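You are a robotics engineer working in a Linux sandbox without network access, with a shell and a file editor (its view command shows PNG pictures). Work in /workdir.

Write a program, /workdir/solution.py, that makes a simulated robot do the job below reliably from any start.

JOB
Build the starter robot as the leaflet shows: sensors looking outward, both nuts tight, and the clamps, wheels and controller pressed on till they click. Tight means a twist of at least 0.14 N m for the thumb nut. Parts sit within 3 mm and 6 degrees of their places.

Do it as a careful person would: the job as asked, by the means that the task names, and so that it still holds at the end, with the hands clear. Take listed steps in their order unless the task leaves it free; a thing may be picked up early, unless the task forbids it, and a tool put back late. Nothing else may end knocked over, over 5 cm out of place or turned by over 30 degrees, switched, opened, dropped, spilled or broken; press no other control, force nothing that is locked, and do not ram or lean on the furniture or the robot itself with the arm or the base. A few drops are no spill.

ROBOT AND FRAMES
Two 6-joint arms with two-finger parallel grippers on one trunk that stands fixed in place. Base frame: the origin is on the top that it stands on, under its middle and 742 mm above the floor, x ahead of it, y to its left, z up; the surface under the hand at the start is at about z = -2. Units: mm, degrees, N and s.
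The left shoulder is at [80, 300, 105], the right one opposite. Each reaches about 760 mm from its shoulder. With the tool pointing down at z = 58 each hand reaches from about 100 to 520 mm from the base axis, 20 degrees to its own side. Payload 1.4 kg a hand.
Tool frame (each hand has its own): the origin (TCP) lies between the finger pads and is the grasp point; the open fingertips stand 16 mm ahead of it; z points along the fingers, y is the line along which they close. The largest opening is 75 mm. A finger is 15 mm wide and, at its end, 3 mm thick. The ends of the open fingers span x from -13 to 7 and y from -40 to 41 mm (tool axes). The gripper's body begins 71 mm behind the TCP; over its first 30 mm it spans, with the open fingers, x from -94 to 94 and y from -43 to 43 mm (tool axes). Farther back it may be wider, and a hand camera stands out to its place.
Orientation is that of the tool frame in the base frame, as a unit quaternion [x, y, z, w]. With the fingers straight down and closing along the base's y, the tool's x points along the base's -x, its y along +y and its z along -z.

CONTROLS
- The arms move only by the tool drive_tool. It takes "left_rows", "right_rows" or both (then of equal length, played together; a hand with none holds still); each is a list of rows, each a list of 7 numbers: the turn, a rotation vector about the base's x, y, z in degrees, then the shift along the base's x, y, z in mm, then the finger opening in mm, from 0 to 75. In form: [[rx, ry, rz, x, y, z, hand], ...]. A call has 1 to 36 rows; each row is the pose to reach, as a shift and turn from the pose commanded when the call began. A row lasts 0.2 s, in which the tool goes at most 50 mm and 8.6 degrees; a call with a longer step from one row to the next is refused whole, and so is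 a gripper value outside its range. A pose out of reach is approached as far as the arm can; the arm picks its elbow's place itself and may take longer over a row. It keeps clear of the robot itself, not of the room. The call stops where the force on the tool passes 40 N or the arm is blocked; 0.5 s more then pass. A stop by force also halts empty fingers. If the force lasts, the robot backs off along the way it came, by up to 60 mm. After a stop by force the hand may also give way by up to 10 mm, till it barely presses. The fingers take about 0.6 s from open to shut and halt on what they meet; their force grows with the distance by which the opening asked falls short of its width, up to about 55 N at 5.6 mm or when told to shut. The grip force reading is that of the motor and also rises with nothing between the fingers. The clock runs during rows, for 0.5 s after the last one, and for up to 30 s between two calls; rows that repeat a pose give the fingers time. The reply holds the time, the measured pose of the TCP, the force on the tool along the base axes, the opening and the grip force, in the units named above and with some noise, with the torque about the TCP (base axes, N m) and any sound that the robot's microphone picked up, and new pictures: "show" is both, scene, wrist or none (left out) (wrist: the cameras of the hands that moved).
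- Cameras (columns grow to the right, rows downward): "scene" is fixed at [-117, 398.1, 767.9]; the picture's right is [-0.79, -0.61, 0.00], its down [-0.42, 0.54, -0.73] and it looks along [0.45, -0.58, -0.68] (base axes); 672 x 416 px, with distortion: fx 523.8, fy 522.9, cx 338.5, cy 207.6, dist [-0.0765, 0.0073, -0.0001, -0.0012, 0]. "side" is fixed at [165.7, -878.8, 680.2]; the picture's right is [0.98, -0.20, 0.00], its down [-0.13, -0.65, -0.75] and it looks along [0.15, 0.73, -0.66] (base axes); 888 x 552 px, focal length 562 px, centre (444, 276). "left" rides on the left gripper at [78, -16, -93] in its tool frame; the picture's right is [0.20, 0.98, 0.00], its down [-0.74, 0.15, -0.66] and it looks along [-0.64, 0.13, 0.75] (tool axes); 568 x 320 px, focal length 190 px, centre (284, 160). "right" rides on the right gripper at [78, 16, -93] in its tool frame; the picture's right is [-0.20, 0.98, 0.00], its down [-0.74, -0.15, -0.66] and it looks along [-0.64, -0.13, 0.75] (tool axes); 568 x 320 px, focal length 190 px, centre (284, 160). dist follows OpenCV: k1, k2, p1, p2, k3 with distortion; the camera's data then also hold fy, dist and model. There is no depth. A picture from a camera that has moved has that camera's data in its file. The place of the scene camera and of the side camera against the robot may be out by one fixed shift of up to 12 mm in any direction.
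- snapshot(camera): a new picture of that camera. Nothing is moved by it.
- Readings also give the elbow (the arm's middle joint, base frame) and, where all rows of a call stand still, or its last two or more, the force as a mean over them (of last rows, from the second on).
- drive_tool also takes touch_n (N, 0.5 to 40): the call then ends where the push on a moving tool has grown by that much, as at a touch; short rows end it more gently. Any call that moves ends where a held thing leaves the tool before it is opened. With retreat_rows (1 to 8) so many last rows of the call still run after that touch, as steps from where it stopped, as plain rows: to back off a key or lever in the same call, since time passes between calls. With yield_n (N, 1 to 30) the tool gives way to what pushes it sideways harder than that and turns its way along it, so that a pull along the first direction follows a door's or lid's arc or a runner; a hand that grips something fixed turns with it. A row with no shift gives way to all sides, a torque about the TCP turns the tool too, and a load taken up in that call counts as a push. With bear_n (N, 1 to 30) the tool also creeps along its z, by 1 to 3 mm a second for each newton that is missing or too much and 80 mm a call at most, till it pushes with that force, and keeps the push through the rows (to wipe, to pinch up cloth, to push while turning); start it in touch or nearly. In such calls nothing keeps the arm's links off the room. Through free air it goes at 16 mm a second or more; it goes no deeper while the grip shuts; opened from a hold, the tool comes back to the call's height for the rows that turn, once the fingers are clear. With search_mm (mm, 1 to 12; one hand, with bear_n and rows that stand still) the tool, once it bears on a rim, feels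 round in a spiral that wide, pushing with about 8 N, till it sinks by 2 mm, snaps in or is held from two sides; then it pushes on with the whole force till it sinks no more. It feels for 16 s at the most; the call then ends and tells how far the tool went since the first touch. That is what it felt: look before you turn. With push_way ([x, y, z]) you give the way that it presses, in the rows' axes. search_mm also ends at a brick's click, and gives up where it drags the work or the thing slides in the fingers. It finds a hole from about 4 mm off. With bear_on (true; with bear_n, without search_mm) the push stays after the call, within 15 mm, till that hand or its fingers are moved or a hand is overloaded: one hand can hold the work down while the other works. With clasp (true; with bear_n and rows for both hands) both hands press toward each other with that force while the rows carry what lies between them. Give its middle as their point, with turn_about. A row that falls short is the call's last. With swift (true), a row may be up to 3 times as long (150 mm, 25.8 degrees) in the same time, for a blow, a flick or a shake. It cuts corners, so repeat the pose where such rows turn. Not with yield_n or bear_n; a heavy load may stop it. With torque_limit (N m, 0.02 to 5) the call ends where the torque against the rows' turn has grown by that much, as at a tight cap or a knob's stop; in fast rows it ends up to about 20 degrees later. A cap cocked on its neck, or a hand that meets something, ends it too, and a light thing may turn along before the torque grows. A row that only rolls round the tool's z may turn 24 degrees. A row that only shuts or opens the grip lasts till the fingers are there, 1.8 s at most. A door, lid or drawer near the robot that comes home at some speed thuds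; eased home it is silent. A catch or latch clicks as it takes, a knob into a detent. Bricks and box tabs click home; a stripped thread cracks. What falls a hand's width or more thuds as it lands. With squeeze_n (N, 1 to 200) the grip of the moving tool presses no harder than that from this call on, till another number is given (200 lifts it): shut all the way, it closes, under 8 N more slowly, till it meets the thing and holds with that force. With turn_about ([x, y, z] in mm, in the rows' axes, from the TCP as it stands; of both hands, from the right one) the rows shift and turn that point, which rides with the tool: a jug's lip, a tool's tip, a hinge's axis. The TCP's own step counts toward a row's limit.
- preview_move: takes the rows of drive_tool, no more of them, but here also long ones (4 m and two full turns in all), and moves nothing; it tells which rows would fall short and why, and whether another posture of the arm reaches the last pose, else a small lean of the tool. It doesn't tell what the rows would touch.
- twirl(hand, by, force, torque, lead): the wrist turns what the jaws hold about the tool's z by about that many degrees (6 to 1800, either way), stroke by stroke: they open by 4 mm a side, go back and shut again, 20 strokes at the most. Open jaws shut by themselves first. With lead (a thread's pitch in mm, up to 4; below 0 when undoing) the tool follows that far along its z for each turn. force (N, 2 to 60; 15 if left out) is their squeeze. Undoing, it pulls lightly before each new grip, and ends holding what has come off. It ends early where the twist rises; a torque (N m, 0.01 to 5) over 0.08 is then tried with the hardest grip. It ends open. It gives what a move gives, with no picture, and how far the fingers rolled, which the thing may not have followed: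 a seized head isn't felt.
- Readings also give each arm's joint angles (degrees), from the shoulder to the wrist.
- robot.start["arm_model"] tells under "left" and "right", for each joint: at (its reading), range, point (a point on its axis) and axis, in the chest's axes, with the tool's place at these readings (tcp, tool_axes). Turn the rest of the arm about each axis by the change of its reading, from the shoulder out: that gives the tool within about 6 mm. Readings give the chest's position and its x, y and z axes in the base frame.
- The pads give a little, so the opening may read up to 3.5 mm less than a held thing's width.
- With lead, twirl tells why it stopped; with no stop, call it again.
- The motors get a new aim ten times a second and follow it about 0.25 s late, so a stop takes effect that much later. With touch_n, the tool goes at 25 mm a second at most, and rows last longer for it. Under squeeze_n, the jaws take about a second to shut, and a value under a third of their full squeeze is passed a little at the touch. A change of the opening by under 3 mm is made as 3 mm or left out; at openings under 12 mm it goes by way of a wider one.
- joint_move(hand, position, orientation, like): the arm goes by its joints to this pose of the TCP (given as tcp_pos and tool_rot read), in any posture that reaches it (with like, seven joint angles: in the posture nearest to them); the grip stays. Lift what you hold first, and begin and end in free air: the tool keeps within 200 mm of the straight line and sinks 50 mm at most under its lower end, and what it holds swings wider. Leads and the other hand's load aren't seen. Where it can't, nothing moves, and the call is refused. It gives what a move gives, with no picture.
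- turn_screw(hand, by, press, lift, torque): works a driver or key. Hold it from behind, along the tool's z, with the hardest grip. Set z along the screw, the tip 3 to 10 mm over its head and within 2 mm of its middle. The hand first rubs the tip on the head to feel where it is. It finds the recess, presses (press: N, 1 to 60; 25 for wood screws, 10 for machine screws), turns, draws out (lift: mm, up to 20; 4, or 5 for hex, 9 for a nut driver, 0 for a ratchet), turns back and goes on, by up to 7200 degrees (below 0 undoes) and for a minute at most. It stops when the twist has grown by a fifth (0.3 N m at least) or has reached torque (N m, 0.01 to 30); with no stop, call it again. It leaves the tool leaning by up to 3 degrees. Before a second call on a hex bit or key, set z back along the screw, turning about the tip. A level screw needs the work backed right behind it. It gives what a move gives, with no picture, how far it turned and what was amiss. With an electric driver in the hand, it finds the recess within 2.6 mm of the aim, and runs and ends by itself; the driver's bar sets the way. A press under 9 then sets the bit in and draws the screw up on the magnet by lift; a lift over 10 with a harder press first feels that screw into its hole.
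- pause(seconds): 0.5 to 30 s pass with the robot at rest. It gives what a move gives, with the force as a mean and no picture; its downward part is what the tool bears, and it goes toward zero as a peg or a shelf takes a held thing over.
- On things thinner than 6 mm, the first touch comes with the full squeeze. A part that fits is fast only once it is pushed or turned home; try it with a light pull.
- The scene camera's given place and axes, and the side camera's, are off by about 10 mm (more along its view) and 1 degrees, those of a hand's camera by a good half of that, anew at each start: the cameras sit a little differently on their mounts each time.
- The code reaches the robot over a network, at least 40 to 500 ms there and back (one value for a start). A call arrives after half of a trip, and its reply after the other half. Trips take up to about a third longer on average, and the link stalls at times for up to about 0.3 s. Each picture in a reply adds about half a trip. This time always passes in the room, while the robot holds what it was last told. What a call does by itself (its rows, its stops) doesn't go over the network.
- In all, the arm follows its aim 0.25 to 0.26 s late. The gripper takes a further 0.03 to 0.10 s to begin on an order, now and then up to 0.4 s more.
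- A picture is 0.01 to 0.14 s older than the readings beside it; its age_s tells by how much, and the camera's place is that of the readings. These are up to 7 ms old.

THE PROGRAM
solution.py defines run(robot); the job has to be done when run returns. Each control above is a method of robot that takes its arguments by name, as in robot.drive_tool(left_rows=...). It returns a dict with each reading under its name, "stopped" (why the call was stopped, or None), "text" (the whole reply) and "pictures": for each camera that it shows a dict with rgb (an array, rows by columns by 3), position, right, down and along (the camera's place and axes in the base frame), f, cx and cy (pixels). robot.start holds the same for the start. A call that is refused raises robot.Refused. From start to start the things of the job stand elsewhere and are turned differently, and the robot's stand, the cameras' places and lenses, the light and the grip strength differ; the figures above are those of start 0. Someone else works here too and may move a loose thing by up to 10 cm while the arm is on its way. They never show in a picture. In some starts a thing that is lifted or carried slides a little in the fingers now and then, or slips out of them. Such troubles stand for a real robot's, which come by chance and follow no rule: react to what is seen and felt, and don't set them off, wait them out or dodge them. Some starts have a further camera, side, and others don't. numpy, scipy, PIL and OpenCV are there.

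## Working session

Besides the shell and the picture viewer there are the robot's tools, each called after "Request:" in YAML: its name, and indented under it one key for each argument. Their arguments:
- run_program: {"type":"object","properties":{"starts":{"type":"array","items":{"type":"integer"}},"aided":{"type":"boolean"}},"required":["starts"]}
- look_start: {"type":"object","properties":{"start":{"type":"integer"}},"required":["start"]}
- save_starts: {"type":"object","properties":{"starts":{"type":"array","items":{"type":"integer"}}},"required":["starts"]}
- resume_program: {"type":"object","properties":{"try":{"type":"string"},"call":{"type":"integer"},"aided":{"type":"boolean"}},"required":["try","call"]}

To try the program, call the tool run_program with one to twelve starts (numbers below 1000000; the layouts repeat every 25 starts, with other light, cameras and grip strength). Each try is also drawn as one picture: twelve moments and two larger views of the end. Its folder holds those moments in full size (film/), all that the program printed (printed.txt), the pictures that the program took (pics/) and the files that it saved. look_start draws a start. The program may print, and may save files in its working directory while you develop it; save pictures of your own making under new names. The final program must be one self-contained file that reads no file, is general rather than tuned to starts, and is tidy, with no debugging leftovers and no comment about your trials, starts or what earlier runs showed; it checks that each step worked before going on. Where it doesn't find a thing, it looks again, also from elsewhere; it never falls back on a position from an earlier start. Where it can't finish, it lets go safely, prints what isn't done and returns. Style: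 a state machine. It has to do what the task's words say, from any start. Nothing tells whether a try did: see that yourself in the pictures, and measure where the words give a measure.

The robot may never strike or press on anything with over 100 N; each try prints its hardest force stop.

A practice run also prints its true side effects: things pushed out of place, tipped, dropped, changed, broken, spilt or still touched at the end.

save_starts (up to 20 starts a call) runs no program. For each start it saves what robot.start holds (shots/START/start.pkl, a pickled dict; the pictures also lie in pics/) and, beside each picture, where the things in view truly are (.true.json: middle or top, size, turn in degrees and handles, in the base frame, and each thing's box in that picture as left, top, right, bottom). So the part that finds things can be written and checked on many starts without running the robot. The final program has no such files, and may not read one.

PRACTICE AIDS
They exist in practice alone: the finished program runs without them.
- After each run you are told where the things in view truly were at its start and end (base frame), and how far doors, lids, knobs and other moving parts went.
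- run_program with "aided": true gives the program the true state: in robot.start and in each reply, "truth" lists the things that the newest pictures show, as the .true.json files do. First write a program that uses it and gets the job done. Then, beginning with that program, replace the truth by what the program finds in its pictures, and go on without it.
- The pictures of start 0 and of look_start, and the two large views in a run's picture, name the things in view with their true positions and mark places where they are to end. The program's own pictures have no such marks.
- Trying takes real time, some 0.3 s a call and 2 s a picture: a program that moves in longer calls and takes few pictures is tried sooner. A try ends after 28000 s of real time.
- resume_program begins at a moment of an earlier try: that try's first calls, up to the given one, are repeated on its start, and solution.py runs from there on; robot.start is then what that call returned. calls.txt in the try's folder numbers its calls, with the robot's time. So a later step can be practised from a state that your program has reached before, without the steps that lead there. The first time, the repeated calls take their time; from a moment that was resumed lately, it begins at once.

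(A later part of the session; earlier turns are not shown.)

```bash
cd /workdir && cat src/m_builder.py && cat src/k_skills.py
```

```text
# ------------------------------------------------------------------ the state machine

PARTS = [kind for kind in KINDS.values() if kind.pinches]
PATIENCE = 6


class Builder(Fastener):
    """Each state is a method that does one step and gives the next state."""

    def __init__(self, robot):
        super().__init__(robot)
        self.part = self.taking = self.putting = self.trouble = None

    def build(self, state):
        while state:
            try:
                state = state()
            except (Trouble, ArithmeticError, LookupError, ValueError) as trouble:
                log("TROUBLE", repr(trouble), where(trouble))
                self.trouble = trouble
                if isinstance(trouble, Awkward) and self.slides < 3:
                    state = self.shift_chassis
                else:
                    self.setbacks += 1
                    state = self.recover if self.setbacks < PATIENCE else self.finish

    def open_seats(self):
        """The empty seats of the leaflet's first step that is not done."""
        empty = [seat for seat in SEATS if not any(thing.seat is seat for thing in self.fitted)]
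        return [seat for seat in empty if seat.kind is empty[0].kind]

    def orient(self):
        self.locate_leaflet()
        self.survey(PARTS, 36)
        self.refine_leaflet(0)
        return self.choose

    def choose(self):
        log("", save(self))
        seats = self.open_seats()
        if any(thing not in self.things for thing in self.fitted) or not self.all_of(KINDS["chassis"]):
            return self.seek_chassis
        if not all(thing.home for thing in self.fitted):
            return self.fasten
        if not seats:
            return self.finish
        if all(thing.seat for thing in self.all_of(seats[0].kind)):
            return self.seek_part
        if self.setbacks in (2, 4) and self.trouble:
            return self.put_aside
        self.part, self.taking, self.putting = self.plan(seats)
        return self.deliver if self.holder(self.part) else self.take

    def seek_chassis(self):
        self.survey([KINDS["chassis"]], 25)
        if self.lacking([KINDS["chassis"]]):
            raise Trouble("the chassis was not found")
        for thing in self.fitted:
            thing.place = self.chassis.place
        self.things += self.fitted
        return self.choose

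    def seek_part(self):
        kind = self.open_seats()[0].kind
        self.survey([kind], 6)
        self.upset |= set(self.lacking([kind]))
        self.survey([kind], 25)
        if all(thing.seat for thing in self.all_of(kind)):
            raise Trouble(f"no {kind.name} was found")
        return self.choose

    def take(self):
        self.pick(self.part, self.taking)
        return self.deliver

    def deliver(self):
        if self.putting.station.seat:
            self.fit(self.part, self.putting)
            if self.part.home:
                self.setbacks = self.slides = 0
        else:
            self.set_down(self.part, self.putting)
        return self.choose

    def put_aside(self):
        """Empties the hands, so that a part can be taken afresh."""
        self.trouble = None
        for arm in self.arms:
            if arm.held:
                self.set_down(arm.held, self.plan_rest(arm))
        return self.choose

    def shift_chassis(self):
        self.slides += 1
        self.lift_hands()
        self.slide(*self.plan_slide())
        return self.choose

    def fasten(self):
        part = self.part = next(thing for thing in self.fitted if not thing.home)
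        if part.tries and part.proud > part.seat.snug + 1.5 and not part.screwed:
            return self.take_out
        ways = {"": self.press_again, "hooks": self.press_on, "click": self.press_on, "shaft": self.squeeze_on, "thread": self.screw_down}
        part.tries += 1
        ways[part.seat.hold](part)
        if not part.home:
            raise Trouble(f"the {part.kind.name} is not fast")
        self.setbacks = self.slides = 0
        return self.choose

    def take_out(self):
        """Takes a part that has missed its seat off the chassis again."""
        part, stance = self.part, self.stance_at(self.part.kind, self.pose(self.part), self.part)
        self.fitted.remove(part)
        part.seat, part.place = None, self.world.new_place()
        self.world.put(part.place, self.pose(self.chassis), 2)
        self.pick(part, stance)
        return self.choose

    def recover(self):
        """Forgets what was lost and takes the hands up out of the work."""
        if isinstance(self.trouble, Lost):
            thing, arm = self.trouble.thing, self.holder(self.trouble.thing)
            if not arm or arm.gap < 6:
                self.forget(thing)
            if arm and arm.gap < 6:
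                arm.held = None
                self.upset.add(thing.kind)
            if thing.seat:
                self.fitted.remove(thing)
                self.upset.add(thing.kind)
        self.lift_hands()
        return self.choose

    def lift_hands(self):
        for arm in sorted(self.arms, key=lambda arm: arm.busy):
            if arm.tool[2, 3] < self.world.table + 85:
                arm.command, arm.busy = None, False
                arm.move(shift(z=10) @ arm.tool @ shift(z=arm.tool[2, 3] - self.world.table - 85), 8)

    def finish(self):
        """Puts down what is held, takes the hands clear of the work and tells what isn't done."""
        trouble = self.trouble
        for step in (self.lift_hands, self.put_aside, *(functools.partial(self.stand_back, arm) for arm in self.arms)):
            with contextlib.suppress(Trouble, ArithmeticError, LookupError, ValueError):
                step()
        left = [seat.kind.name for seat in SEATS if not any(thing.seat is seat and thing.home for thing in self.fitted)]
        print(f"Stopped because {trouble}. Not done: {', '.join(left)}." if left else "The starter robot is built.")

    def stand_back(self, arm):
        self.make_way(arm, self.middle(self.chassis)[None] + [(0, 0, 0), (0, 0, 100)])


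def run(robot):
    builder = Builder(robot)
    builder.build(builder.orient)
# ------------------------------------------------------------------ taking, setting down and fitting parts

HARDEST, HOME, CREEP = 32.0, 1.7, 1.0


def scatter(count):
    """The points of a spiral that fills the plane evenly, from its middle out."""
    return np.sqrt(count) * np.cos(2.4 * count + np.array([0, np.pi / 2, 0]))


class Handler(Planner):
    aside = np.zeros(3)

    def watch(self, arm, reply, thing):
        """Takes in a picture that has to show the thing, and what the arm holds."""
        supports = self.look(arm, reply, thing)
        for wanted in (arm.held, thing):
            if wanted and supports[wanted] < SEEN * (0.5 if wanted is arm.held else 1):
                raise Lost(wanted)
        return supports

    def straddle(self, thing, stance, pose):
        """Brings the open fingers round the pinch of a stance at a pose in the frame of a thing."""
        arm, pinch = stance.arm, stance.grasp.pinch

        def tool(back):
            return self.over_floor(self.pose(thing) @ pose @ stance.twin @ stance.grasp.tool, pinch) @ shift(z=-back)

        self.watch(arm, self.travel(arm, arm.posture(tool(HOVER)), stance.gap, show="wrist"), thing)
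        self.watch(arm, arm.move(tool(30), 12, show="wrist"), thing)
        arm.settle(tool(22), 2.5)
        self.watch(arm, arm.move(tool(11), 5, show="wrist"), thing)
        if not arm.settle(tool(CREEP)) < 6:
            raise Trouble(f"something keeps the fingers from the {thing.kind.name}")

    def pick(self, thing, stance):
        arm, pinch = stance.arm, stance.grasp.pinch
        self.straddle(thing, stance, SAME)
        self.look(arm, arm.grip(pinch.width + 5, show="wrist"), thing)
        arm.grip(0, squeeze_n=30)
        pads = shift(z=-PAD) @ inv(arm.tool) @ self.pose(thing) @ stance.twin @ stance.grasp.tool @ shift(z=PAD)
        if not -4 < arm.gap - pinch.width < 2:
            arm.grip(stance.gap)
            raise Lost(thing)
        self.odd *= 1 - around(self.middle(thing), 25)
        if thing.kind.name + " stand" in KINDS and thing.offset is SAME:
            self.things.append(Thing(KINDS[thing.kind.name + " stand"], thing.place, SAME))
        pads = to_pose(to_step(pads) * (0, 1, 0, 1, 0, 1))
        arm.held, arm.grasp, thing.place = thing, stance.grasp, None
        arm.first_hold = thing.offset = shift(z=PAD) @ pads @ shift(z=-PAD) @ inv(stance.grasp.tool)
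        arm.move(shift(z=12) @ arm.tool @ shift(z=-3), 5)
        self.watch(arm, arm.move(shift(z=10) @ arm.tool @ shift(z=-25), show="wrist"), thing)
        log(" picked", round(arm.gap - pinch.width, 1), to_step(thing.offset @ stance.grasp.tool))

    def release(self, arm, width):
        """Opens the fingers as far as leaves them the most room on both their sides."""
        arm.held, obstacles = None, self.obstacles(arm.held)
        gap = max(np.ceil(width + np.arange(1.2, 10)),
                  key=lambda gap: min(self.clearance(arm, arm.tool, gap, obstacles), (gap - width) / 2) - abs(gap - width - 5) / 50)
        arm.grip(gap)
        log(" release", gap - width, round(arm.gap - gap, 1))
        if arm.gap < gap - 1:
            gap = max(arm.gap - 1, width + 0.5)
            arm.grip(0)
            arm.grip(gap)

    def set_down(self, thing, stance):
        """Puts the held part on the table at a station."""
        arm, station = stance.arm, stance.station

        def tool(height):
            return shift(z=height) @ station.pose @ stance.twin @ inv(thing.offset)

        def height():
            return carry(self.pose(thing), thing.kind.solid.corners)[:, 2].min() - self.world.table

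        self.watch(arm, self.travel(arm, arm.joints_for(tool(40)), show="wrist"), thing)
        self.watch(arm, arm.move(tool(9), 10, show="wrist"), thing)
        arm.move(tool(4), 3)
        lag = arm.lag
        arm.move(shift(z=-height() - 4) @ arm.tool, 2.5)
        arm.ease((lag + arm.lag) / 2)
        log(" set", round(height(), 1))
        if height() > 4:
            self.odd += (self.shown + 1) * around(self.middle(thing), 15)
            raise Trouble(f"something lies where the {thing.kind.name} was to be put")
        lies = shift(*self.middle(thing) - carry(station.lies, thing.kind.solid.middle)) @ station.lies
        self.release(arm, stance.grasp.pinch.width)
        thing.place, thing.offset = self.world.new_place(), station.rest
        self.world.put(thing.place, lies @ inv(station.rest), (3, 3, 4))
        self.upset.add(thing.kind)
        arm.ease(lag)
        self.watch(arm, self.withdraw(arm), thing)

    def slide(self, handle, here, there):
        """Slides the chassis over the table by a part of it."""
        arm, start, pinch = here.arm, self.pose(self.chassis), here.grasp.pinch
        offset = inv(start) @ here.station.pose
        self.straddle(self.chassis, here, offset)
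        arm.grip(0, squeeze_n=20)
        start, goal, lag = self.pose(self.chassis), there.station.pose @ inv(offset), arm.lag
        hold, count = inv(start) @ arm.tool, int(np.abs(apart(start, goal)).max() / 4) + 2
        postures = [arm.joints_for(between(start, goal, share) @ hold) for share in np.linspace(0, 1, count)]
        arm.send([joints + lag + arm.strain(joints, self.world.tool(arm.hand, joints)[:3, 3], (0, 0, -2)) for joints in postures])
        self.world.put(self.chassis.place, arm.tool @ inv(hold), (3, 3, 4))
        self.release(arm, max(arm.gap + 1, pinch.width))
        arm.ease(lag)
        self.watch(arm, self.withdraw(arm), self.chassis)

    def aim(self, seat, height, snuggle=-1.0):
        """The shift of a part that is so far short of its seat, and so far toward a wall that guides it in."""
        return np.dot((height, snuggle), (seat.way, seat.wall)) + np.cross(seat.way, self.aside)

    def seat_tool(self, thing, stance, *shortfall):
        """The tool's pose with the held part short of its seat."""
        seat = stance.station.seat
        return self.pose(self.chassis) @ shift(*self.aim(seat, *shortfall)) @ seat.pose @ stance.twin @ inv(thing.offset)

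    def seat_error(self, thing, stance):
        """The turn and shift of the held part from its seat, in the chassis' axes."""
        middle = shift(*thing.kind.solid.middle)
        return apart(stance.station.seat.pose @ stance.twin @ middle, inv(self.pose(self.chassis)) @ self.pose(thing) @ middle)

    def seat_height(self, thing, stance):
        return self.seat_error(thing, stance)[3:] @ stance.station.seat.way

    def line_up(self, thing, stance):
        """Brings the held part to just short of where it meets its seat."""
        arm, seat = stance.arm, stance.station.seat
        for height in (9, 4.5, 1.8, 4, 1.8, 4, 1.8)[bool(self.aside.any()):]:
            self.watch(arm, arm.move(self.seat_tool(thing, stance, seat.entry + height), 6, show="wrist"), self.chassis)
            miss = self.seat_error(thing, stance)[3:] - self.aim(seat, seat.entry)
            if height < 2 and length(np.cross(miss, seat.way)) < 0.8:
                break
        if length(miss) > 7:
            raise Awkward(f"something is in the way of the {thing.kind.name}")
        log(" above", self.seat_error(thing, stance), truth(self, thing, stance))

    def touch_look(self, arm, reply, *fitted):
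        """Takes in a picture after a touch that may have shifted the chassis."""
        self.world.loosen(self.chassis.place, 1.5)
        return self.look(arm, reply, self.chassis, *fitted)

    def sink(self, thing, stance, lag):
        """Lets the held part into its seat as far as it goes under a light push; gives how far it has yet to go."""
        arm, seat, before = stance.arm, stance.station.seat, np.inf
        while seat.snug - 1 < (height := self.seat_height(thing, stance)) < before - 1:
            snuggle = -1 if height > seat.entry - 1.3 else 2.5 * (height > seat.snug + 0.5)
            before, postures = height, arm.line(self.seat_tool(thing, stance, min(height, seat.entry + 1) - 5, snuggle), 2)
            self.touch_look(arm, arm.send(np.add(postures + postures[-1:], lag), show="wrist"))
            log("  in", self.seat_error(thing, stance), arm.force, truth(self, thing, stance))
        return height

    def sweep(self, thing, stance, count):
        """Slides the held part, which rests on a rim, across the middle of its seat, each time a little differently."""
        arm, seat, start, axes = stance.arm, stance.station.seat, stance.arm.tool, self.pose(self.chassis)[:3, :3]
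        miss, ray = self.seat_error(thing, stance)[3:], unit(self.middle(thing) - arm.camera[:3, 3]) @ axes
        rise, slope = np.clip(min(np.subtract(seat.rims, miss @ seat.way), key=abs), -1.5, 1.5), ray @ seat.way
        miss += ray * rise * slope / (slope ** 2 + 0.1) + 0.3 * scatter(count + 0.1)
        across = axes @ (np.cross(seat.way, np.cross(seat.way, miss)) + np.sign(seat.entry - 1.3 - miss @ seat.way) * np.multiply(seat.wall, 1.5))
        for _ in range(9):
            arm.play(arm.line(shift(*unit(across) * 2.2) @ arm.tool, 1.2))
            if apart(start, arm.tool)[3:] @ unit(across) > length(across) + 0.9:
                break
        log("  wiggled", self.seat_error(thing, stance), arm.force, truth(self, thing, stance))

    def press(self, arm, seat, lag, force):
        """Presses down with about this force and lets off again; gives the force to try next."""
        foot, before = carry(self.pose(self.chassis), seat.foot), arm.tool
        arm.ease(lag + arm.strain(arm.joints, foot, self.pose(self.chassis)[:3, :3] @ seat.push * force))
        felt = length(arm.force)
        reply = arm.ease(lag, show="wrist")
        dragged = (carry(arm.tool @ inv(before), foot) - foot)[:2]
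        if length(dragged) > 3:
            self.world.put(self.chassis.place, shift(*dragged) @ self.pose(self.chassis), 2)
        self.touch_look(arm, reply)
        return min(force * min(1.35, HARDEST / (felt + 1)), 1.15 * HARDEST)

    def insert(self, thing, stance, attempt):
        """Feels the held part into its seat and presses it, if it is pressed from above; gives whether it is in."""
        arm, seat = stance.arm, stance.station.seat
        lag, force, presses = arm.lag, 15 if seat.snug else 6, 0
        for count in range(7):
            height = self.sink(thing, stance, lag)
            if not seat.short and height < seat.snug + 2.5:
                harder = self.press(arm, seat, lag, force)
                log("  pushed", self.seat_error(thing, stance), round(force), truth(self, thing, stance))
                height = self.seat_height(thing, stance)
                thing.home = self.clicked if seat.hold else height < HOME
                if height < seat.snug + 1.2:
                    force, presses = harder, presses + 1
            if thing.home or presses > 3 or count > 1 + presses or (seat.short and height < self.deepest(thing, stance) + 1.2):
                break
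            self.sweep(thing, stance, count + 2 * attempt)
        arm.ease(lag)
        return thing.home or height < self.deepest(thing, stance) + 1.5

    def deepest(self, thing, stance):
        """How far short of its seat the held part is when it binds, or when the fingers meet what is built."""
        arm, seat, built = stance.arm, stance.station.seat, [(part.kind, self.pose(part)) for part in self.fitted]
        return next((height for height in np.arange(seat.snug, seat.snug + 4, 0.5)
                     if self.clearance(arm, self.seat_tool(thing, stance, height), arm.gap, built) > -0.5), seat.snug)

    def withdraw(self, arm):
        """Draws the opened fingers out of the work."""
        goal = arm.tool @ shift(z=-45)
        reply = arm.move(goal, 8, show="wrist")
        return arm.move(goal, 8, show="wrist") if reply["stopped"] else reply

    def fit(self, thing, stance):
        """Puts the held part into its seat and lets go."""
        arm, seat = stance.arm, stance.station.seat
        self.clicked, self.aside = False, np.zeros(3)
        hover = shift(z=25) @ self.seat_tool(thing, stance, seat.entry + 3)
        self.watch(arm, self.travel(arm, arm.joints_for(hover), show="wrist"), self.chassis)
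        for attempt in range(6):
            self.aside = 0.6 * scatter(attempt) * (-1) ** self.setbacks
            self.line_up(thing, stance)
            if attempt == 5:
                raise Trouble(f"the {thing.kind.name} does not go in")
            if self.insert(thing, stance, attempt):
                break
        height = 0 if thing.home else self.seat_height(thing, stance)
        self.release(arm, stance.grasp.pinch.width)
        thing.place, thing.offset, thing.seat = self.chassis.place, shift(*np.multiply(seat.way, height)) @ seat.pose, seat
        thing.tries = 0
        self.fitted.append(thing)
        self.inspect(arm, thing)

    def inspect(self, arm, thing):
        """Draws the hand off a fitted part and sees whether that is in its seat, and how deep."""
        support = self.touch_look(arm, self.withdraw(arm), thing)[thing]
        if not thing.seat.hold and support > SEEN:
            thing.home = abs(thing.proud) < HOME + (1.5 if thing.home else 0.5 + 0.3 * thing.tries)
        elif thing.seat.hold in ("hooks", "shaft", "click"):
            thing.home = self.clicked
        log(" fitted", thing.kind.name, thing.home, round(thing.proud, 1), round(support, 2), truth(self, thing))
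        if thing.home:
            thing.offset = thing.seat.pose
        elif support < SEEN / 2 and thing.tries > 1:
            raise Lost(thing)
```

```bash
cd /workdir && cat src/f_kit.py src/g_arms.py src/i_eyes.py src/l_fastening.py
```

```text
# ------------------------------------------------------------------ the kit: how its parts lie, are held and go together

PAD = 10.0


@dataclass(eq=False)
class Pinch:
    """Where the pads take a part: they close along the frame's y from so much room, and their tips keep over the floor."""
    frame: np.ndarray
    width: float
    cost: float = 0.0
    room: float = 14.0
    floor: float = 2.6

    @property
    def gap(self):
        return self.width + self.room


@dataclass(eq=False)
class Grasp:
    """A pinch and the tool's pose for it, in the part's frame."""
    pinch: Pinch
    tool: np.ndarray


@dataclass(eq=False)
class Kind:
    name: str
    count: int
    solid: Solid
    colours: list = field(default_factory=list)
    pinches: list = field(default_factory=list)
    twins: list = field(default_factory=lambda: [SAME])
    falls: list = field(default_factory=list)
    leans: dict = field(default_factory=lambda: {0: 0})

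    def __post_init__(self):
        self.skeleton = self.solid.skeleton(3 if self.solid.radius < 100 else self.solid.radius / 12)
        self.rests = [SAME] + [shift(*-carry(fall, self.solid.middle)[:2], -carry(fall, self.solid.corners)[:, 2].min()) @ fall
                               for fall in self.falls]
        self.grasps = [Grasp(pinch, pinch.frame @ turn(z=flip) @ turn(y=tilt) @ DOWN @ shift(z=-PAD))
                       for pinch in self.pinches for flip in (0, 180) for tilt in np.arange(-180, 180, 11.25)]

    def stands(self):
        """The rests in which the part may be put down, each with the leans from which it tips back into it."""
        axes = [pinch.frame[:3, 1] for pinch in self.pinches]
        return [(self.rests[index], {tuple(angle * axis) for angle in np.arange(-lean, lean + 1, 11.25) for axis in axes})
                for index, lean in self.leans.items()]

    def turned(self, pose):
        """By how many degrees a pose in the part's frame differs from the nearest of its twins."""
        return np.arccos(min(max(np.trace(pose @ twin) for twin in self.twins) / 2 - 1, 1)) / RAD

    def period(self, rest):
        """The turn on the table after which a part that rests like this looks the same."""
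        return 360 / sum((rest @ twin @ inv(rest))[2, 2] > 0.999 for twin in self.twins)


@dataclass(eq=False)
class Seat:
    """A part's pose on the chassis, and how far out of it, along way, it may land on rims and begins to bind."""
    kind: Kind
    pose: np.ndarray
    rims: tuple
    snug: float = 0.0
    hold: str = ""
    way: tuple = (0, 0, 1)
    wall: tuple = (0, 0, 0)
    slant: float = 0.0

    @property
    def entry(self):
        return self.rims[0]

    @property
    def foot(self):
        """Where a push on the part passes into the chassis."""
        return np.r_[np.median(carry(self.pose, self.kind.skeleton), 0)[:2], carry(self.pose, self.kind.solid.corners)[:, 2].min() + 4]

    @property
    def push(self):
        """The way to push on the part: at the chassis' edge it slants inward, so as not to tip it."""
        return np.r_[-self.slant * unit(self.foot[:2]), -1]

    @property
    def short(self):
        """How far short of its seat the part is brought, if it is made fast in a step of its own."""
        return self.snug * (self.hold in ("hooks", "shaft", "thread"))


@dataclass(eq=False)
class Thing:
    """A thing rides at offset on a place of the world, or in the tool of the arm that holds it."""
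    kind: Kind
    place: np.ndarray
    offset: np.ndarray
    seat: Seat = None
    belief: float = 0.0
    lead: float = 0.0
    home: bool = False
    screwed: float = 0.0
    twist: float = 0.0
    tries: int = 0

    @property
    def proud(self):
        """How far it stands out of its seat."""
        return apart(self.seat.pose, self.offset)[3:] @ self.seat.way

    @property
    def sure(self):
        """Whether enough views agree that it is there, and on the way it lies."""
        return self.belief >= 1.5 and self.lead >= 0.2


def spins(axis, count, height=0.0):
    return [shift(z=height) @ turn(**{axis: 360 * index / count}) @ shift(z=-height) for index in range(count)]


ACROSS = turn(z=90)
KINDS = {kind.name: kind for kind in (
    Kind("chassis", 1, CHASSIS, [BLUE], [Pinch(shift(0, POSTS[0][1], PLATE + 23) @ ACROSS, 57, room=18)]),
    Kind("motor", 2, MOTOR, [BRASS, BRONZE], [Pinch(shift(0, 0, 14.5), 16)], spins("x", 4, 8)),
    Kind("clamp", 2, CLAMP, [ORANGE], [Pinch(shift(-4, 0, 6.9) @ turn(y=-90), 23), Pinch(shift(-10.8, 0, 6.9) @ turn(y=-90) @ ACROSS, 13.8)],
         spins("x", 2, 6.9), [turn(y=90), turn(y=-90), turn(x=90)],
         {0: 0, 1: 22.5}),
    Kind("wheel", 2, WHEEL, [BLACK], [Pinch(shift(z=24), 40), Pinch(shift(z=38) @ ACROSS, 12, 30)], spins("x", 24, 24), [SAME, turn(y=90), turn(y=-90)], {1: 0}),
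    Kind("battery", 1, BATTERY, [YELLOW], [Pinch(shift(z=12), 22), Pinch(shift(z=12) @ ACROSS, 44, 10)], spins("z", 2), [turn(x=90), turn(x=180)]),
    Kind("sensor", 3, SENSOR, [BLACK, GREEN, RED], [Pinch(shift(z=20) @ ACROSS, 18)], falls=[turn(x=-93), turn(x=70), turn(y=90), turn(y=-90)]),
    Kind("spacer", 4, SPACER, [CREAM], [Pinch(shift(z=21), 12)], spins("z", 24), [turn(x=90)], {0: 11.25}),
    Kind("deck", 1, DECK, [JADE], [Pinch(shift(z=21.5) @ ACROSS, 21)], falls=[SAME], leans={1: 0}),
    Kind("nut", 2, NUT, [BRASS], [Pinch(shift(z=12.5), 22)], spins("z", 24), [turn(x=180), turn(x=90)]),
    Kind("controller", 1, CONTROLLER, [NAVY], [Pinch(shift(0, -3, 15.8) @ ACROSS, 13.6)], falls=[turn(y=180), turn(y=110), turn(y=-110)]),
    Kind("strip", 1, STRIP, [WHITE], twins=spins("z", 2)),
    Kind("wheel stand", 2, WHEEL_STAND), Kind("deck stand", 1, DECK_STAND), Kind("leaflet", 1, LEAFLET))}

SIDES = ((1, SAME), (-1, turn(z=180)))
ON_PLATE = shift(z=PLATE)
SEATS = [
    *[Seat(KINDS["motor"], ON_PLATE @ shift(24 * side, AXLE) @ facing, (9.5, 6.8, 5), 2.8, wall=(-side, 0, 0)) for side, facing in SIDES],
    *[Seat(KINDS["clamp"], ON_PLATE @ shift(24 * side, AXLE, 9.6) @ turn(y=90) @ shift(z=-6.9), (16, 6.8), 4, "hooks") for side, _ in SIDES],
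    *[Seat(KINDS["wheel"], ON_PLATE @ shift(53 * side, AXLE, -16) @ facing, (10,), 3, "shaft", (side, 0, 0)) for side, facing in SIDES],
    Seat(KINDS["battery"], ON_PLATE @ shift(0, -17.5, 1.4), (3,)),
    *[Seat(KINDS["sensor"], ON_PLATE @ slot, (7.9,), 5, slant=0.2) for slot in SLOTS],
    *[Seat(KINDS["spacer"], ON_PLATE @ shift(x, y), (37 if y > AXLE else 30.7,)) for x, y in POSTS],
    Seat(KINDS["deck"], ON_PLATE @ shift(0, AXLE, 12), (13, 7)),
    *[Seat(KINDS["nut"], ON_PLATE @ shift(x, y, 26), (11.2,), 5.5, "thread") for x, y in POSTS[2:]],
    Seat(KINDS["controller"], ON_PLATE @ shift(0, AXLE, 26.6), (7,), 3, "click")]
AXLE_ENDS = Kind("axle", 0, MOTOR, pinches=[Pinch(shift(10, 0, 16.2) @ ACROSS, 56, room=8, floor=PLATE + 10.2)])
FINGERTIPS = Kind("top of a part", 0, MOTOR, pinches=[Pinch(shift(z=9), 0, room=0)], twins=spins("z", 12))
BRACE = Kind("top of the chassis", 0, MOTOR, pinches=[Pinch(shift(z=11) @ turn(x=lean), 0, room=0) for lean in (0, 32, 50)], twins=spins("z", 18))
ON_THREAD = Grasp(Pinch(SAME, 22, room=11), shift(z=14 + PAD) @ DOWN @ shift(1.3))
BRACE_SPOTS = [shift(x, -17, PLATE + height) for x, height in ((-33, 0), (-11, 16.4), (11, 16.4), (33, 0))]


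# ------------------------------------------------------------------ moving one arm

READING_SIGNS = {"left": np.array([-1, 1, 1, 1, -1, -1]), "right": np.ones(6)}
STIFFNESS = np.array([80.0, 80, 80, 10, 10, 10])
STICKING = np.array([1.3, 1.3, 1.3, 3, 3, 3])
WIDE = 75.0


class Trouble(Exception):
    """A step did not work out."""


class Lost(Trouble):
    """A thing is not where it was thought to be."""

    def __init__(self, thing):
        super().__init__(f"the {thing.kind.name} is not where it was")
        self.thing = thing


class Awkward(Trouble):
    """The chassis stands badly for the next step."""


class Arm:
    """One arm with its readings, its camera and what it holds. Poses given to it are true ones."""

    def __init__(self, hand, world, call):
        self.hand, self.world, self.call = hand, world, call
        self.joints = self.command = self.held = self.grasp = self.first_hold = None
        self.gap = self.opening = WIDE
        self.force, self.torque, self.free_lag = np.zeros(3), np.zeros(3), np.zeros(6)
        self.mount, self.busy = MOUNTS[hand], False

    def read(self, reply):
        angles = np.array(reply[self.hand + "_joint angles"])[[0, 1, 3, 4, 5, 6]] - (0, 0, 0, 0, 90, 0)
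        pose = shift(*reply[self.hand + "_tcp_pos"])
        pose[:3, :3] = Rotation.from_quat(reply[self.hand + "_tool_rot"]).as_matrix()
        pose[:3, :3] = between(forward(self.hand, angles * READING_SIGNS[self.hand]), pose, 0.4)[:3, :3]
        joints = inverse(self.hand, pose)
        if self.joints is not None and np.abs(joints - self.joints).max() > 0.3:
            self.world.travel(self.hand, np.abs(joints - self.joints).max())
        self.joints, self.gap = joints, reply[self.hand + "_finger_gap"]
        self.force = np.array(reply.get(self.hand + "_mean force", reply[self.hand + "_force"]))
        self.torque = np.array(reply[self.hand + "_torque"])

    @property
    def tool(self):
        return self.world.tool(self.hand, self.joints)

    @property
    def camera(self):
        return self.tool @ self.mount

    def joints_for(self, pose):
        return self.world.joints(self.hand, pose)

    @property
    def lag(self):
        """By how much the soft joints trail their command."""
        return np.zeros(6) if self.command is None else self.command - self.joints

    def send(self, commands, opening=None, show=None, **options):
        """One row for each commanded posture. An unknown command is first set to where the arm is."""
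        if opening is not None:
            self.opening = float(np.clip(opening, 0, WIDE))
        if self.command is None:
            self.command = np.clip(self.joints, LOWEST + 1, HIGHEST - 1)
            pose = forward(self.hand, self.command)
            self.call("joint_move", hand=self.hand, position=pose[:3, 3].tolist(),
                      orientation=Rotation.from_matrix(pose[:3, :3]).as_quat().tolist())
        commands = np.clip(commands, LOWEST + 0.3, HIGHEST - 0.3)
        for first in range(0, len(commands), 36):
            start, part = forward(self.hand, self.command), commands[first:first + 36]
            rows = [np.r_[apart(start, forward(self.hand, joints)), self.opening].tolist() for joints in part]
            if show and first + 36 >= len(commands):
                options["show"] = show
            self.command = None
            reply = self.call("drive_tool", **{self.hand + "_rows": rows}, **options)
            if reply["stopped"] or "out of reach" in reply["text"]:
                self.command = self.joints if "now the measured one" in reply["text"] else None
                break
            self.command = part[-1]
        return reply

    def play(self, postures, opening=None, **options):
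        """Goes through the postures, leading the joints by as much as they trail now."""
        return self.send(np.add(postures, self.lag), opening, **options)

    def ease(self, lag, **options):
        """Takes back the push that has built up since the joints trailed by lag."""
        return self.send(postures_between(self.hand, self.joints + self.lag, self.joints + lag, 8), **options)

    def posture(self, pose):
        """The joints for a pose; where the arm's reach ends, the tool leans outward instead of falling short."""
        outward = np.r_[unit(np.cross(pose[:3, 3] - BASE[self.hand], (0, 0, 1))), 0, 0, 0]
        for lean in range(30):
            joints = self.joints_for(moved(pose, lean * outward))
            if joints[2] > LOWEST[2] + 3 and joints[3] < HIGHEST[3] - 2:
                break
        return joints

    def line(self, goal, pace=20.0):
        """The postures on the straight way to goal, pace mm apart at most."""
        start = self.tool
        step = to_step(inv(start) @ goal)
        count = int(max(length(step[:3]) / min(8, pace / 2), length(step[3:]) / pace)) + 1
        return [self.posture(between(start, goal, (index + 1) / count)) for index in range(count)]

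    def move(self, goal, pace=20.0, **options):
        """Goes straight to the goal, with no more lead than the joints need in free air."""
        postures, lag = self.line(goal, pace), np.clip(self.lag, self.free_lag - STICKING, self.free_lag + STICKING)
        return self.send(np.add(postures + postures[-1:] * ("show" in options), lag), **options)

    def settle(self, goal, tolerance=1.0):
        """Creeps up to the goal, again and again while the sticking joints leave the tool short of it; gives the miss."""
        for count in range(5):
            miss = length(apart(self.tool, goal)[3:])
            if miss < tolerance or count == 4 or length(self.force) > 12:
                return miss
            self.move(goal, 3)

    def grip(self, opening, **options):
        return self.play([self.joints], opening, **options)

    def strain(self, joints, point, force, moment=(0, 0, 0)):
        """By how much to lead the soft joints so that the hand puts this force (N) and moment (N mm) on a point."""
        frames = joint_frames(self.hand, joints)
        point = carry(frames[-1] @ inv(self.world.tool(self.hand, joints)), point)
        torques = np.array([(np.cross(point - frame[:3, 3], force) + moment) @ frame[:3, axis] for frame, axis in zip(frames, AXES)])
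        return torques / 1000 / STIFFNESS / RAD


# ------------------------------------------------------------------ keeping track of things with the hand cameras

SEEN, WELL_SEEN = 0.3, 0.5
NUDGES = np.array([(0, 0, 0), (2, 2, 2), (7, 7, 5)])
SLIPS = np.array([(0.7, 1.5, 0.8, 0.5, 0.6, 0.5, 1), (0.7, 1.5, 0.8, 2, 0.6, 2, 5), (2, 10, 2, 3, 0.6, 3, 5)])


class Watcher(Room):
    def find_mount(self, arm, pictures):
        """Finds how the camera sits on the hand from the fingers in (picture, gap, up) triples."""
        usual = pose = inv(MOUNTS[arm.hand])
        firmness = 1 / np.array([0.4, 0.4, 0.4, 3, 3, 7]) ** 2
        for reach, blur in ((24, 10), (20, 8), (14, 5), (10, 3), (6, 2), (4, 1), (3, 0.6)):
            matches = [Match(picture, [(fingers(gap), pose), (housing(arm.hand, gap), pose)], 0, up, reach)
                       for picture, gap, up in pictures]
            for _ in range(4):
                back = restep(inv(pose))
                weight, pull = (np.mean(terms, 0) for terms in zip(*[match.pull(pose, blur) for match in matches]))
                pose = pose @ to_pose(np.linalg.solve(weight + (back.T * firmness) @ back,
                                                      pull + back.T @ (firmness * to_step(usual @ inv(pose)))))
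        arm.mount = inv(pose)

    def in_view(self, arm, picture, farthest):
        """The things that the picture should show, the largest first."""
        sizes = {}
        for thing in self.things:
            middle = carry(inv(arm.camera) @ self.pose(thing), thing.kind.solid.middle)
            size = thing.kind.solid.radius / max(middle[2], 1) * picture.f
            if middle[2] > 30 and length(middle) < farthest + thing.kind.solid.radius and picture.holds(picture.project(middle), -size / 2):
                sizes[thing] = size
        return sorted(sizes, key=sizes.get, reverse=True)

    def scene(self, arm, things):
        view, hand, other = inv(arm.camera), inv(arm.mount), self.other(arm)
        return ([(thing.kind.solid, view @ self.pose(thing)) for thing in things] +
                [(fingers(arm.gap), hand), (housing(arm.hand, arm.gap), hand)] + [(fingers(other.gap), view @ other.tool)] * other.busy)

    def sighting(self, arm, picture, things, thing, doubts, enough=WELL_SEEN):
        """Fits a thing under ever wider doubts till it is well seen; gives the best fit and the index of its doubt."""
        scene, which, best = self.scene(arm, things), things.index(thing), (Sighting(SAME), 0)
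        for index, doubt in enumerate(doubts):
            seen = sight(picture, scene, which, arm.camera[2, :3], doubt + shape_doubt(*scene[which]), gloss=0.6)
            if seen.count > 15 and seen.support > 1.15 * best[0].support:
                best = seen, index
            if best[0].support > enough:
                break
        return best

    def track(self, arm, picture, things, thing, nudges):
        """Fits a thing on the table where it is expected, or else as if nudged, and learns from it; gives its support."""
        slopes = self.world.slopes(arm.hand, arm.joints, thing.place, self.pose(thing))
        doubt, own = slopes @ self.world.cov @ slopes.T, slopes[:, thing.place]
        seen, index = self.sighting(arm, picture, things, thing, [2 * doubt + own * nudge ** 2 @ own.T for nudge in nudges])
        if seen.support > SEEN:
            self.world.loosen(thing.place, nudges[index])
            self.world.learn(slopes, seen.weight, seen.pull)
        return seen.support

    def track_held(self, arm, picture, things):
        """Fits the thing in the fingers, which may have slid, most of all up or down; gives its support."""
        thing, up = arm.held, np.r_[0, 0, 0, arm.tool[2, :3] * (1, 0, 1)]
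        thing.offset = arm.first_hold
        ways = restep(shift(z=-PAD) @ thing.offset) @ np.c_[np.eye(6), up]
        doubts = [ways * spread ** 2 @ ways.T for spread in SLIPS]
        seen, index = self.sighting(arm, picture, things, thing, doubts, SEEN)
        if seen.support > SEEN:
            thing.offset = thing.offset @ to_pose(seen.step(thing.kind.solid, doubts[index]))
        return seen.support

    def track_fitted(self, arm, picture, things, thing):
        """Fits a part in its seat, out of which it may stand; gives its support."""
        way = np.r_[0, 0, 0, thing.seat.way @ thing.offset[:3, :3]]
        doubt = np.diag([1, 1, 1, 0.1, 0.1, 0.1]) + 3 ** 2 * np.outer(way, way)
        seen, _ = self.sighting(arm, picture, things, thing, [doubt])
        if seen.support > SEEN:
            thing.offset = thing.offset @ to_pose(way * (way @ seen.step(thing.kind.solid, doubt)))
        return seen.support

    def look(self, arm, reply, *wanted):
        """Takes in the picture of a reply; gives the support of each thing that it tried."""
        picture = Picture(reply["pictures"][arm.hand])
        things = self.in_view(arm, picture, 300)
        loose = [thing for thing in things if thing.kind.pinches and not thing.seat and not self.holder(thing) and thing not in wanted]
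        supports = {thing: self.track_fitted(arm, picture, things, thing) if thing.seat else
                    self.track(arm, picture, things, thing, NUDGES if thing in wanted else NUDGES[:1])
                    for thing in [*wanted, *loose[:3]] if thing in things and not self.holder(thing)}
        if arm.held in things:
            supports[arm.held] = self.track_held(arm, picture, things)
        return collections.defaultdict(float, supports)


# ------------------------------------------------------------------ making parts fast

SNUG_TWIST, TIGHT_TWIST, THREAD = 0.11, 0.26, 6.05 * 360


class Fastener(Handler):
    def squeeze_on(self, wheel):
        """Presses a wheel home between its hub and the back of its motor."""
        motor = min((thing for thing in self.fitted if thing.kind is KINDS["motor"]), key=lambda thing: length(apart(thing.offset, wheel.offset)[3:]))
        stance = self.stance_at(AXLE_ENDS, self.pose(motor))
        arm = stance.arm
        self.straddle(self.chassis, stance, motor.offset)
        for force in (20, 35, 55):
            if not self.clicked:
                self.touch_look(arm, arm.grip(0, squeeze_n=force, show="wrist"))
                log("  squeezed", force, arm.gap, truth(self, wheel))
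        width = arm.gap + 1
        self.release(arm, width)
        self.inspect(arm, wheel)
        if width < 46 and not wheel.home:
            raise Lost(wheel)

    def press_on(self, thing):
        """Presses a part from above with the shut fingertips till it clicks."""
        top = shift(*carry(thing.offset, thing.kind.solid.middle)[:2], carry(thing.offset, thing.kind.solid.corners)[:, 2].max())
        stance, force = self.stance_at(FINGERTIPS, self.pose(self.chassis) @ top), 24
        arm = stance.arm
        self.straddle(self.chassis, stance, top)
        lag = arm.lag
        for _ in range(3):
            if not self.clicked:
                force = self.press(arm, thing.seat, lag, force)
        self.inspect(arm, thing)

    def press_again(self, thing):
        """Takes hold of a part that stands proud of its seat and presses it in."""
        stance = self.stance_at(thing.kind, self.pose(thing), thing)
        arm = stance.arm
        self.straddle(self.chassis, stance, between(thing.seat.pose, thing.offset, 0.7))
        lag = arm.lag
        arm.grip(0, squeeze_n=45)
        self.press(arm, thing.seat, lag, 0.9 * HARDEST if thing.seat.snug else 12)
        self.release(arm, stance.grasp.pinch.width)
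        self.inspect(arm, thing)

    def bracing(self, helper, nut):
        """The stance in which the helper holds the chassis down and leaves the most room over the nut, or None."""
        middle, worker = self.middle(nut), self.other(helper)
        forearm = np.linspace(middle[:2], BASE[worker.hand][:2], 8)
        stations = [Station(self, BRACE, self.pose(self.chassis) @ spot, self.obstacles()) for spot in BRACE_SPOTS]
        for station in stations:
            hull = (station.tools[..., :3, :3] @ HAND_POINTS[::3].T + station.tools[..., :3, 3:]).swapaxes(-1, -2) - middle
            near = np.hypot(length(hull[..., :2]), 3 * np.maximum(45 - hull[..., 2], 0)).min(-1)
            wrist = length((station.tools @ (-44, 0, -240, 1))[..., None, :2] - forearm).min(-1)
            crowding = np.maximum(125 - near, 0) / 2 + np.maximum(210 - wrist, 0) / 3
            station.surcharge([crowding if arm is helper else np.inf for arm in self.arms])
        stances = first_carry(stations, stations)[1]
        return stances and stances[0]

    def nut_tool(self, nut, angle):
        return self.pose(self.chassis) @ nut.seat.pose @ turn(z=-angle) @ ON_THREAD.tool

    def stroke(self, brace, nut):
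        """The longest run of angles through which the hand that does not brace can turn the nut."""
        arm, obstacles, gap = self.other(brace.arm), self.obstacles(nut), ON_THREAD.pinch.gap
        helper = [(HAND, brace.station.pose @ brace.twin @ brace.grasp.tool)]

        def free(tool):
            return (joint_room(arm.joints_for(tool)) > 6 and self.clearance(arm, tool, gap, obstacles) > -1 and
                    all(self.clearance(arm, tool @ shift(z=-back), gap, helper) > 12 for back in (0, HOVER)))

        marks = "".join("x" if free(self.nut_tool(nut, angle)) else "-" for angle in range(0, 360, 8))
        return 8 * np.arange(*max(re.finditer("x*", 2 * marks), key=lambda run: len(run[0])).span())

    def twist(self, arm, nut, angles):
        """Turns a nut through one stroke, in ever smaller steps as it comes down and grows tight, and lets go."""
        lag, angle, twists = arm.lag, angles[0], [0]
        arm.grip(0, squeeze_n=200)
        if abs(arm.gap - ON_THREAD.pinch.width) > 4:
            arm.grip(ON_THREAD.pinch.gap)
            raise Lost(nut) if self.setbacks else Trouble("the fingers missed the nut")
        while angle < angles[-1] and not nut.home:
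            step = min(3 if nut.twist > SNUG_TWIST else max(THREAD - 150 - nut.screwed, 16), angles[-1] - angle)
            postures = [arm.joints_for(self.nut_tool(nut, mark)) for mark in np.linspace(angle, angle + step, int(step / 8.1) + 2)]
            arm.send([joints + lag + arm.strain(joints, self.middle(nut), (0, 0, -2)) for joints in postures])
            angle, nut.screwed, nut.twist = angle + step, nut.screwed + step, max(arm.torque[2], nut.twist - 0.02)
            twists.append(arm.torque[2])
            nut.home = np.mean(twists[-2:]) > TIGHT_TWIST
        log("  twist", len(twists) - 1, np.mean(twists[-2:]))
        arm.send([arm.joints + lag], ON_THREAD.pinch.gap)

    def turn_back(self, arm, nut, angles):
        """Lifts the open fingers off a nut, turns them back to the start of their stroke and sets them on again."""
        over = shift(z=-15)
        marks = [arm.joints_for(arm.tool @ over)] + [arm.joints_for(self.nut_tool(nut, angle) @ over) for angle in angles[::-1]]
        marks = [joints for joints in marks[:-1] if joints[5] <= marks[0][5]] + marks[-1:]
        postures = arm.line(arm.tool @ over, 5) + [joints for pair in zip(marks, marks[1:]) for joints in postures_between(arm.hand, *pair, 48)]
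        if self.touch_look(arm, arm.send(np.add(postures + marks[-1:], arm.free_lag), show="wrist"))[self.chassis] < 0.8 * SEEN:
            raise Trouble("the chassis gave way")
        arm.settle(self.nut_tool(nut, angles[0]) @ over, 4)
        arm.settle(self.nut_tool(nut, angles[0]), 2)
        log("    ", truth(self, nut))

    def screw_down(self, nut):
        """Turns a nut down stroke by stroke till it is tight, while the other hand holds the chassis."""
        braces = filter(None, (self.bracing(arm, nut) for arm in self.arms))
        brace, angles = max(((brace, self.stroke(brace, nut)) for brace in braces), key=lambda way: len(way[1]), default=(None, []))
        log("brace", brace and (brace.arm.hand, round(brace.cost)), 8 * len(angles))
        if len(angles) < (12 if awkwardness(self.pose(self.chassis)) > 3 and self.slides < 2 else 5):
            raise Awkward("the two hands have no room at the nut")
        helper, arm = brace.arm, self.other(brace.arm)
        self.straddle(self.chassis, brace, inv(self.pose(self.chassis)) @ brace.station.pose)
        lag, helper.busy = helper.lag, True
        helper.ease(lag + helper.strain(helper.joints, carry(helper.tool, (0, 0, 16)), (0, 0, -18)))
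        self.world.loosen(self.chassis.place, 2)
        self.straddle(self.chassis, Stance(None, arm, ON_THREAD, turn(z=-angles[0]), ON_THREAD.pinch.gap), nut.seat.pose)
        braced, most = helper.tool, max(nut.screwed, THREAD) + 360
        self.twist(arm, nut, angles)
        while not nut.home and nut.screwed < most and length(apart(braced, helper.tool)[3:]) < 12:
            self.turn_back(arm, nut, angles)
            self.twist(arm, nut, angles)
        self.touch_look(arm, self.withdraw(arm))
        helper.ease(lag)
        self.touch_look(helper, self.withdraw(helper))
        helper.busy = False
```

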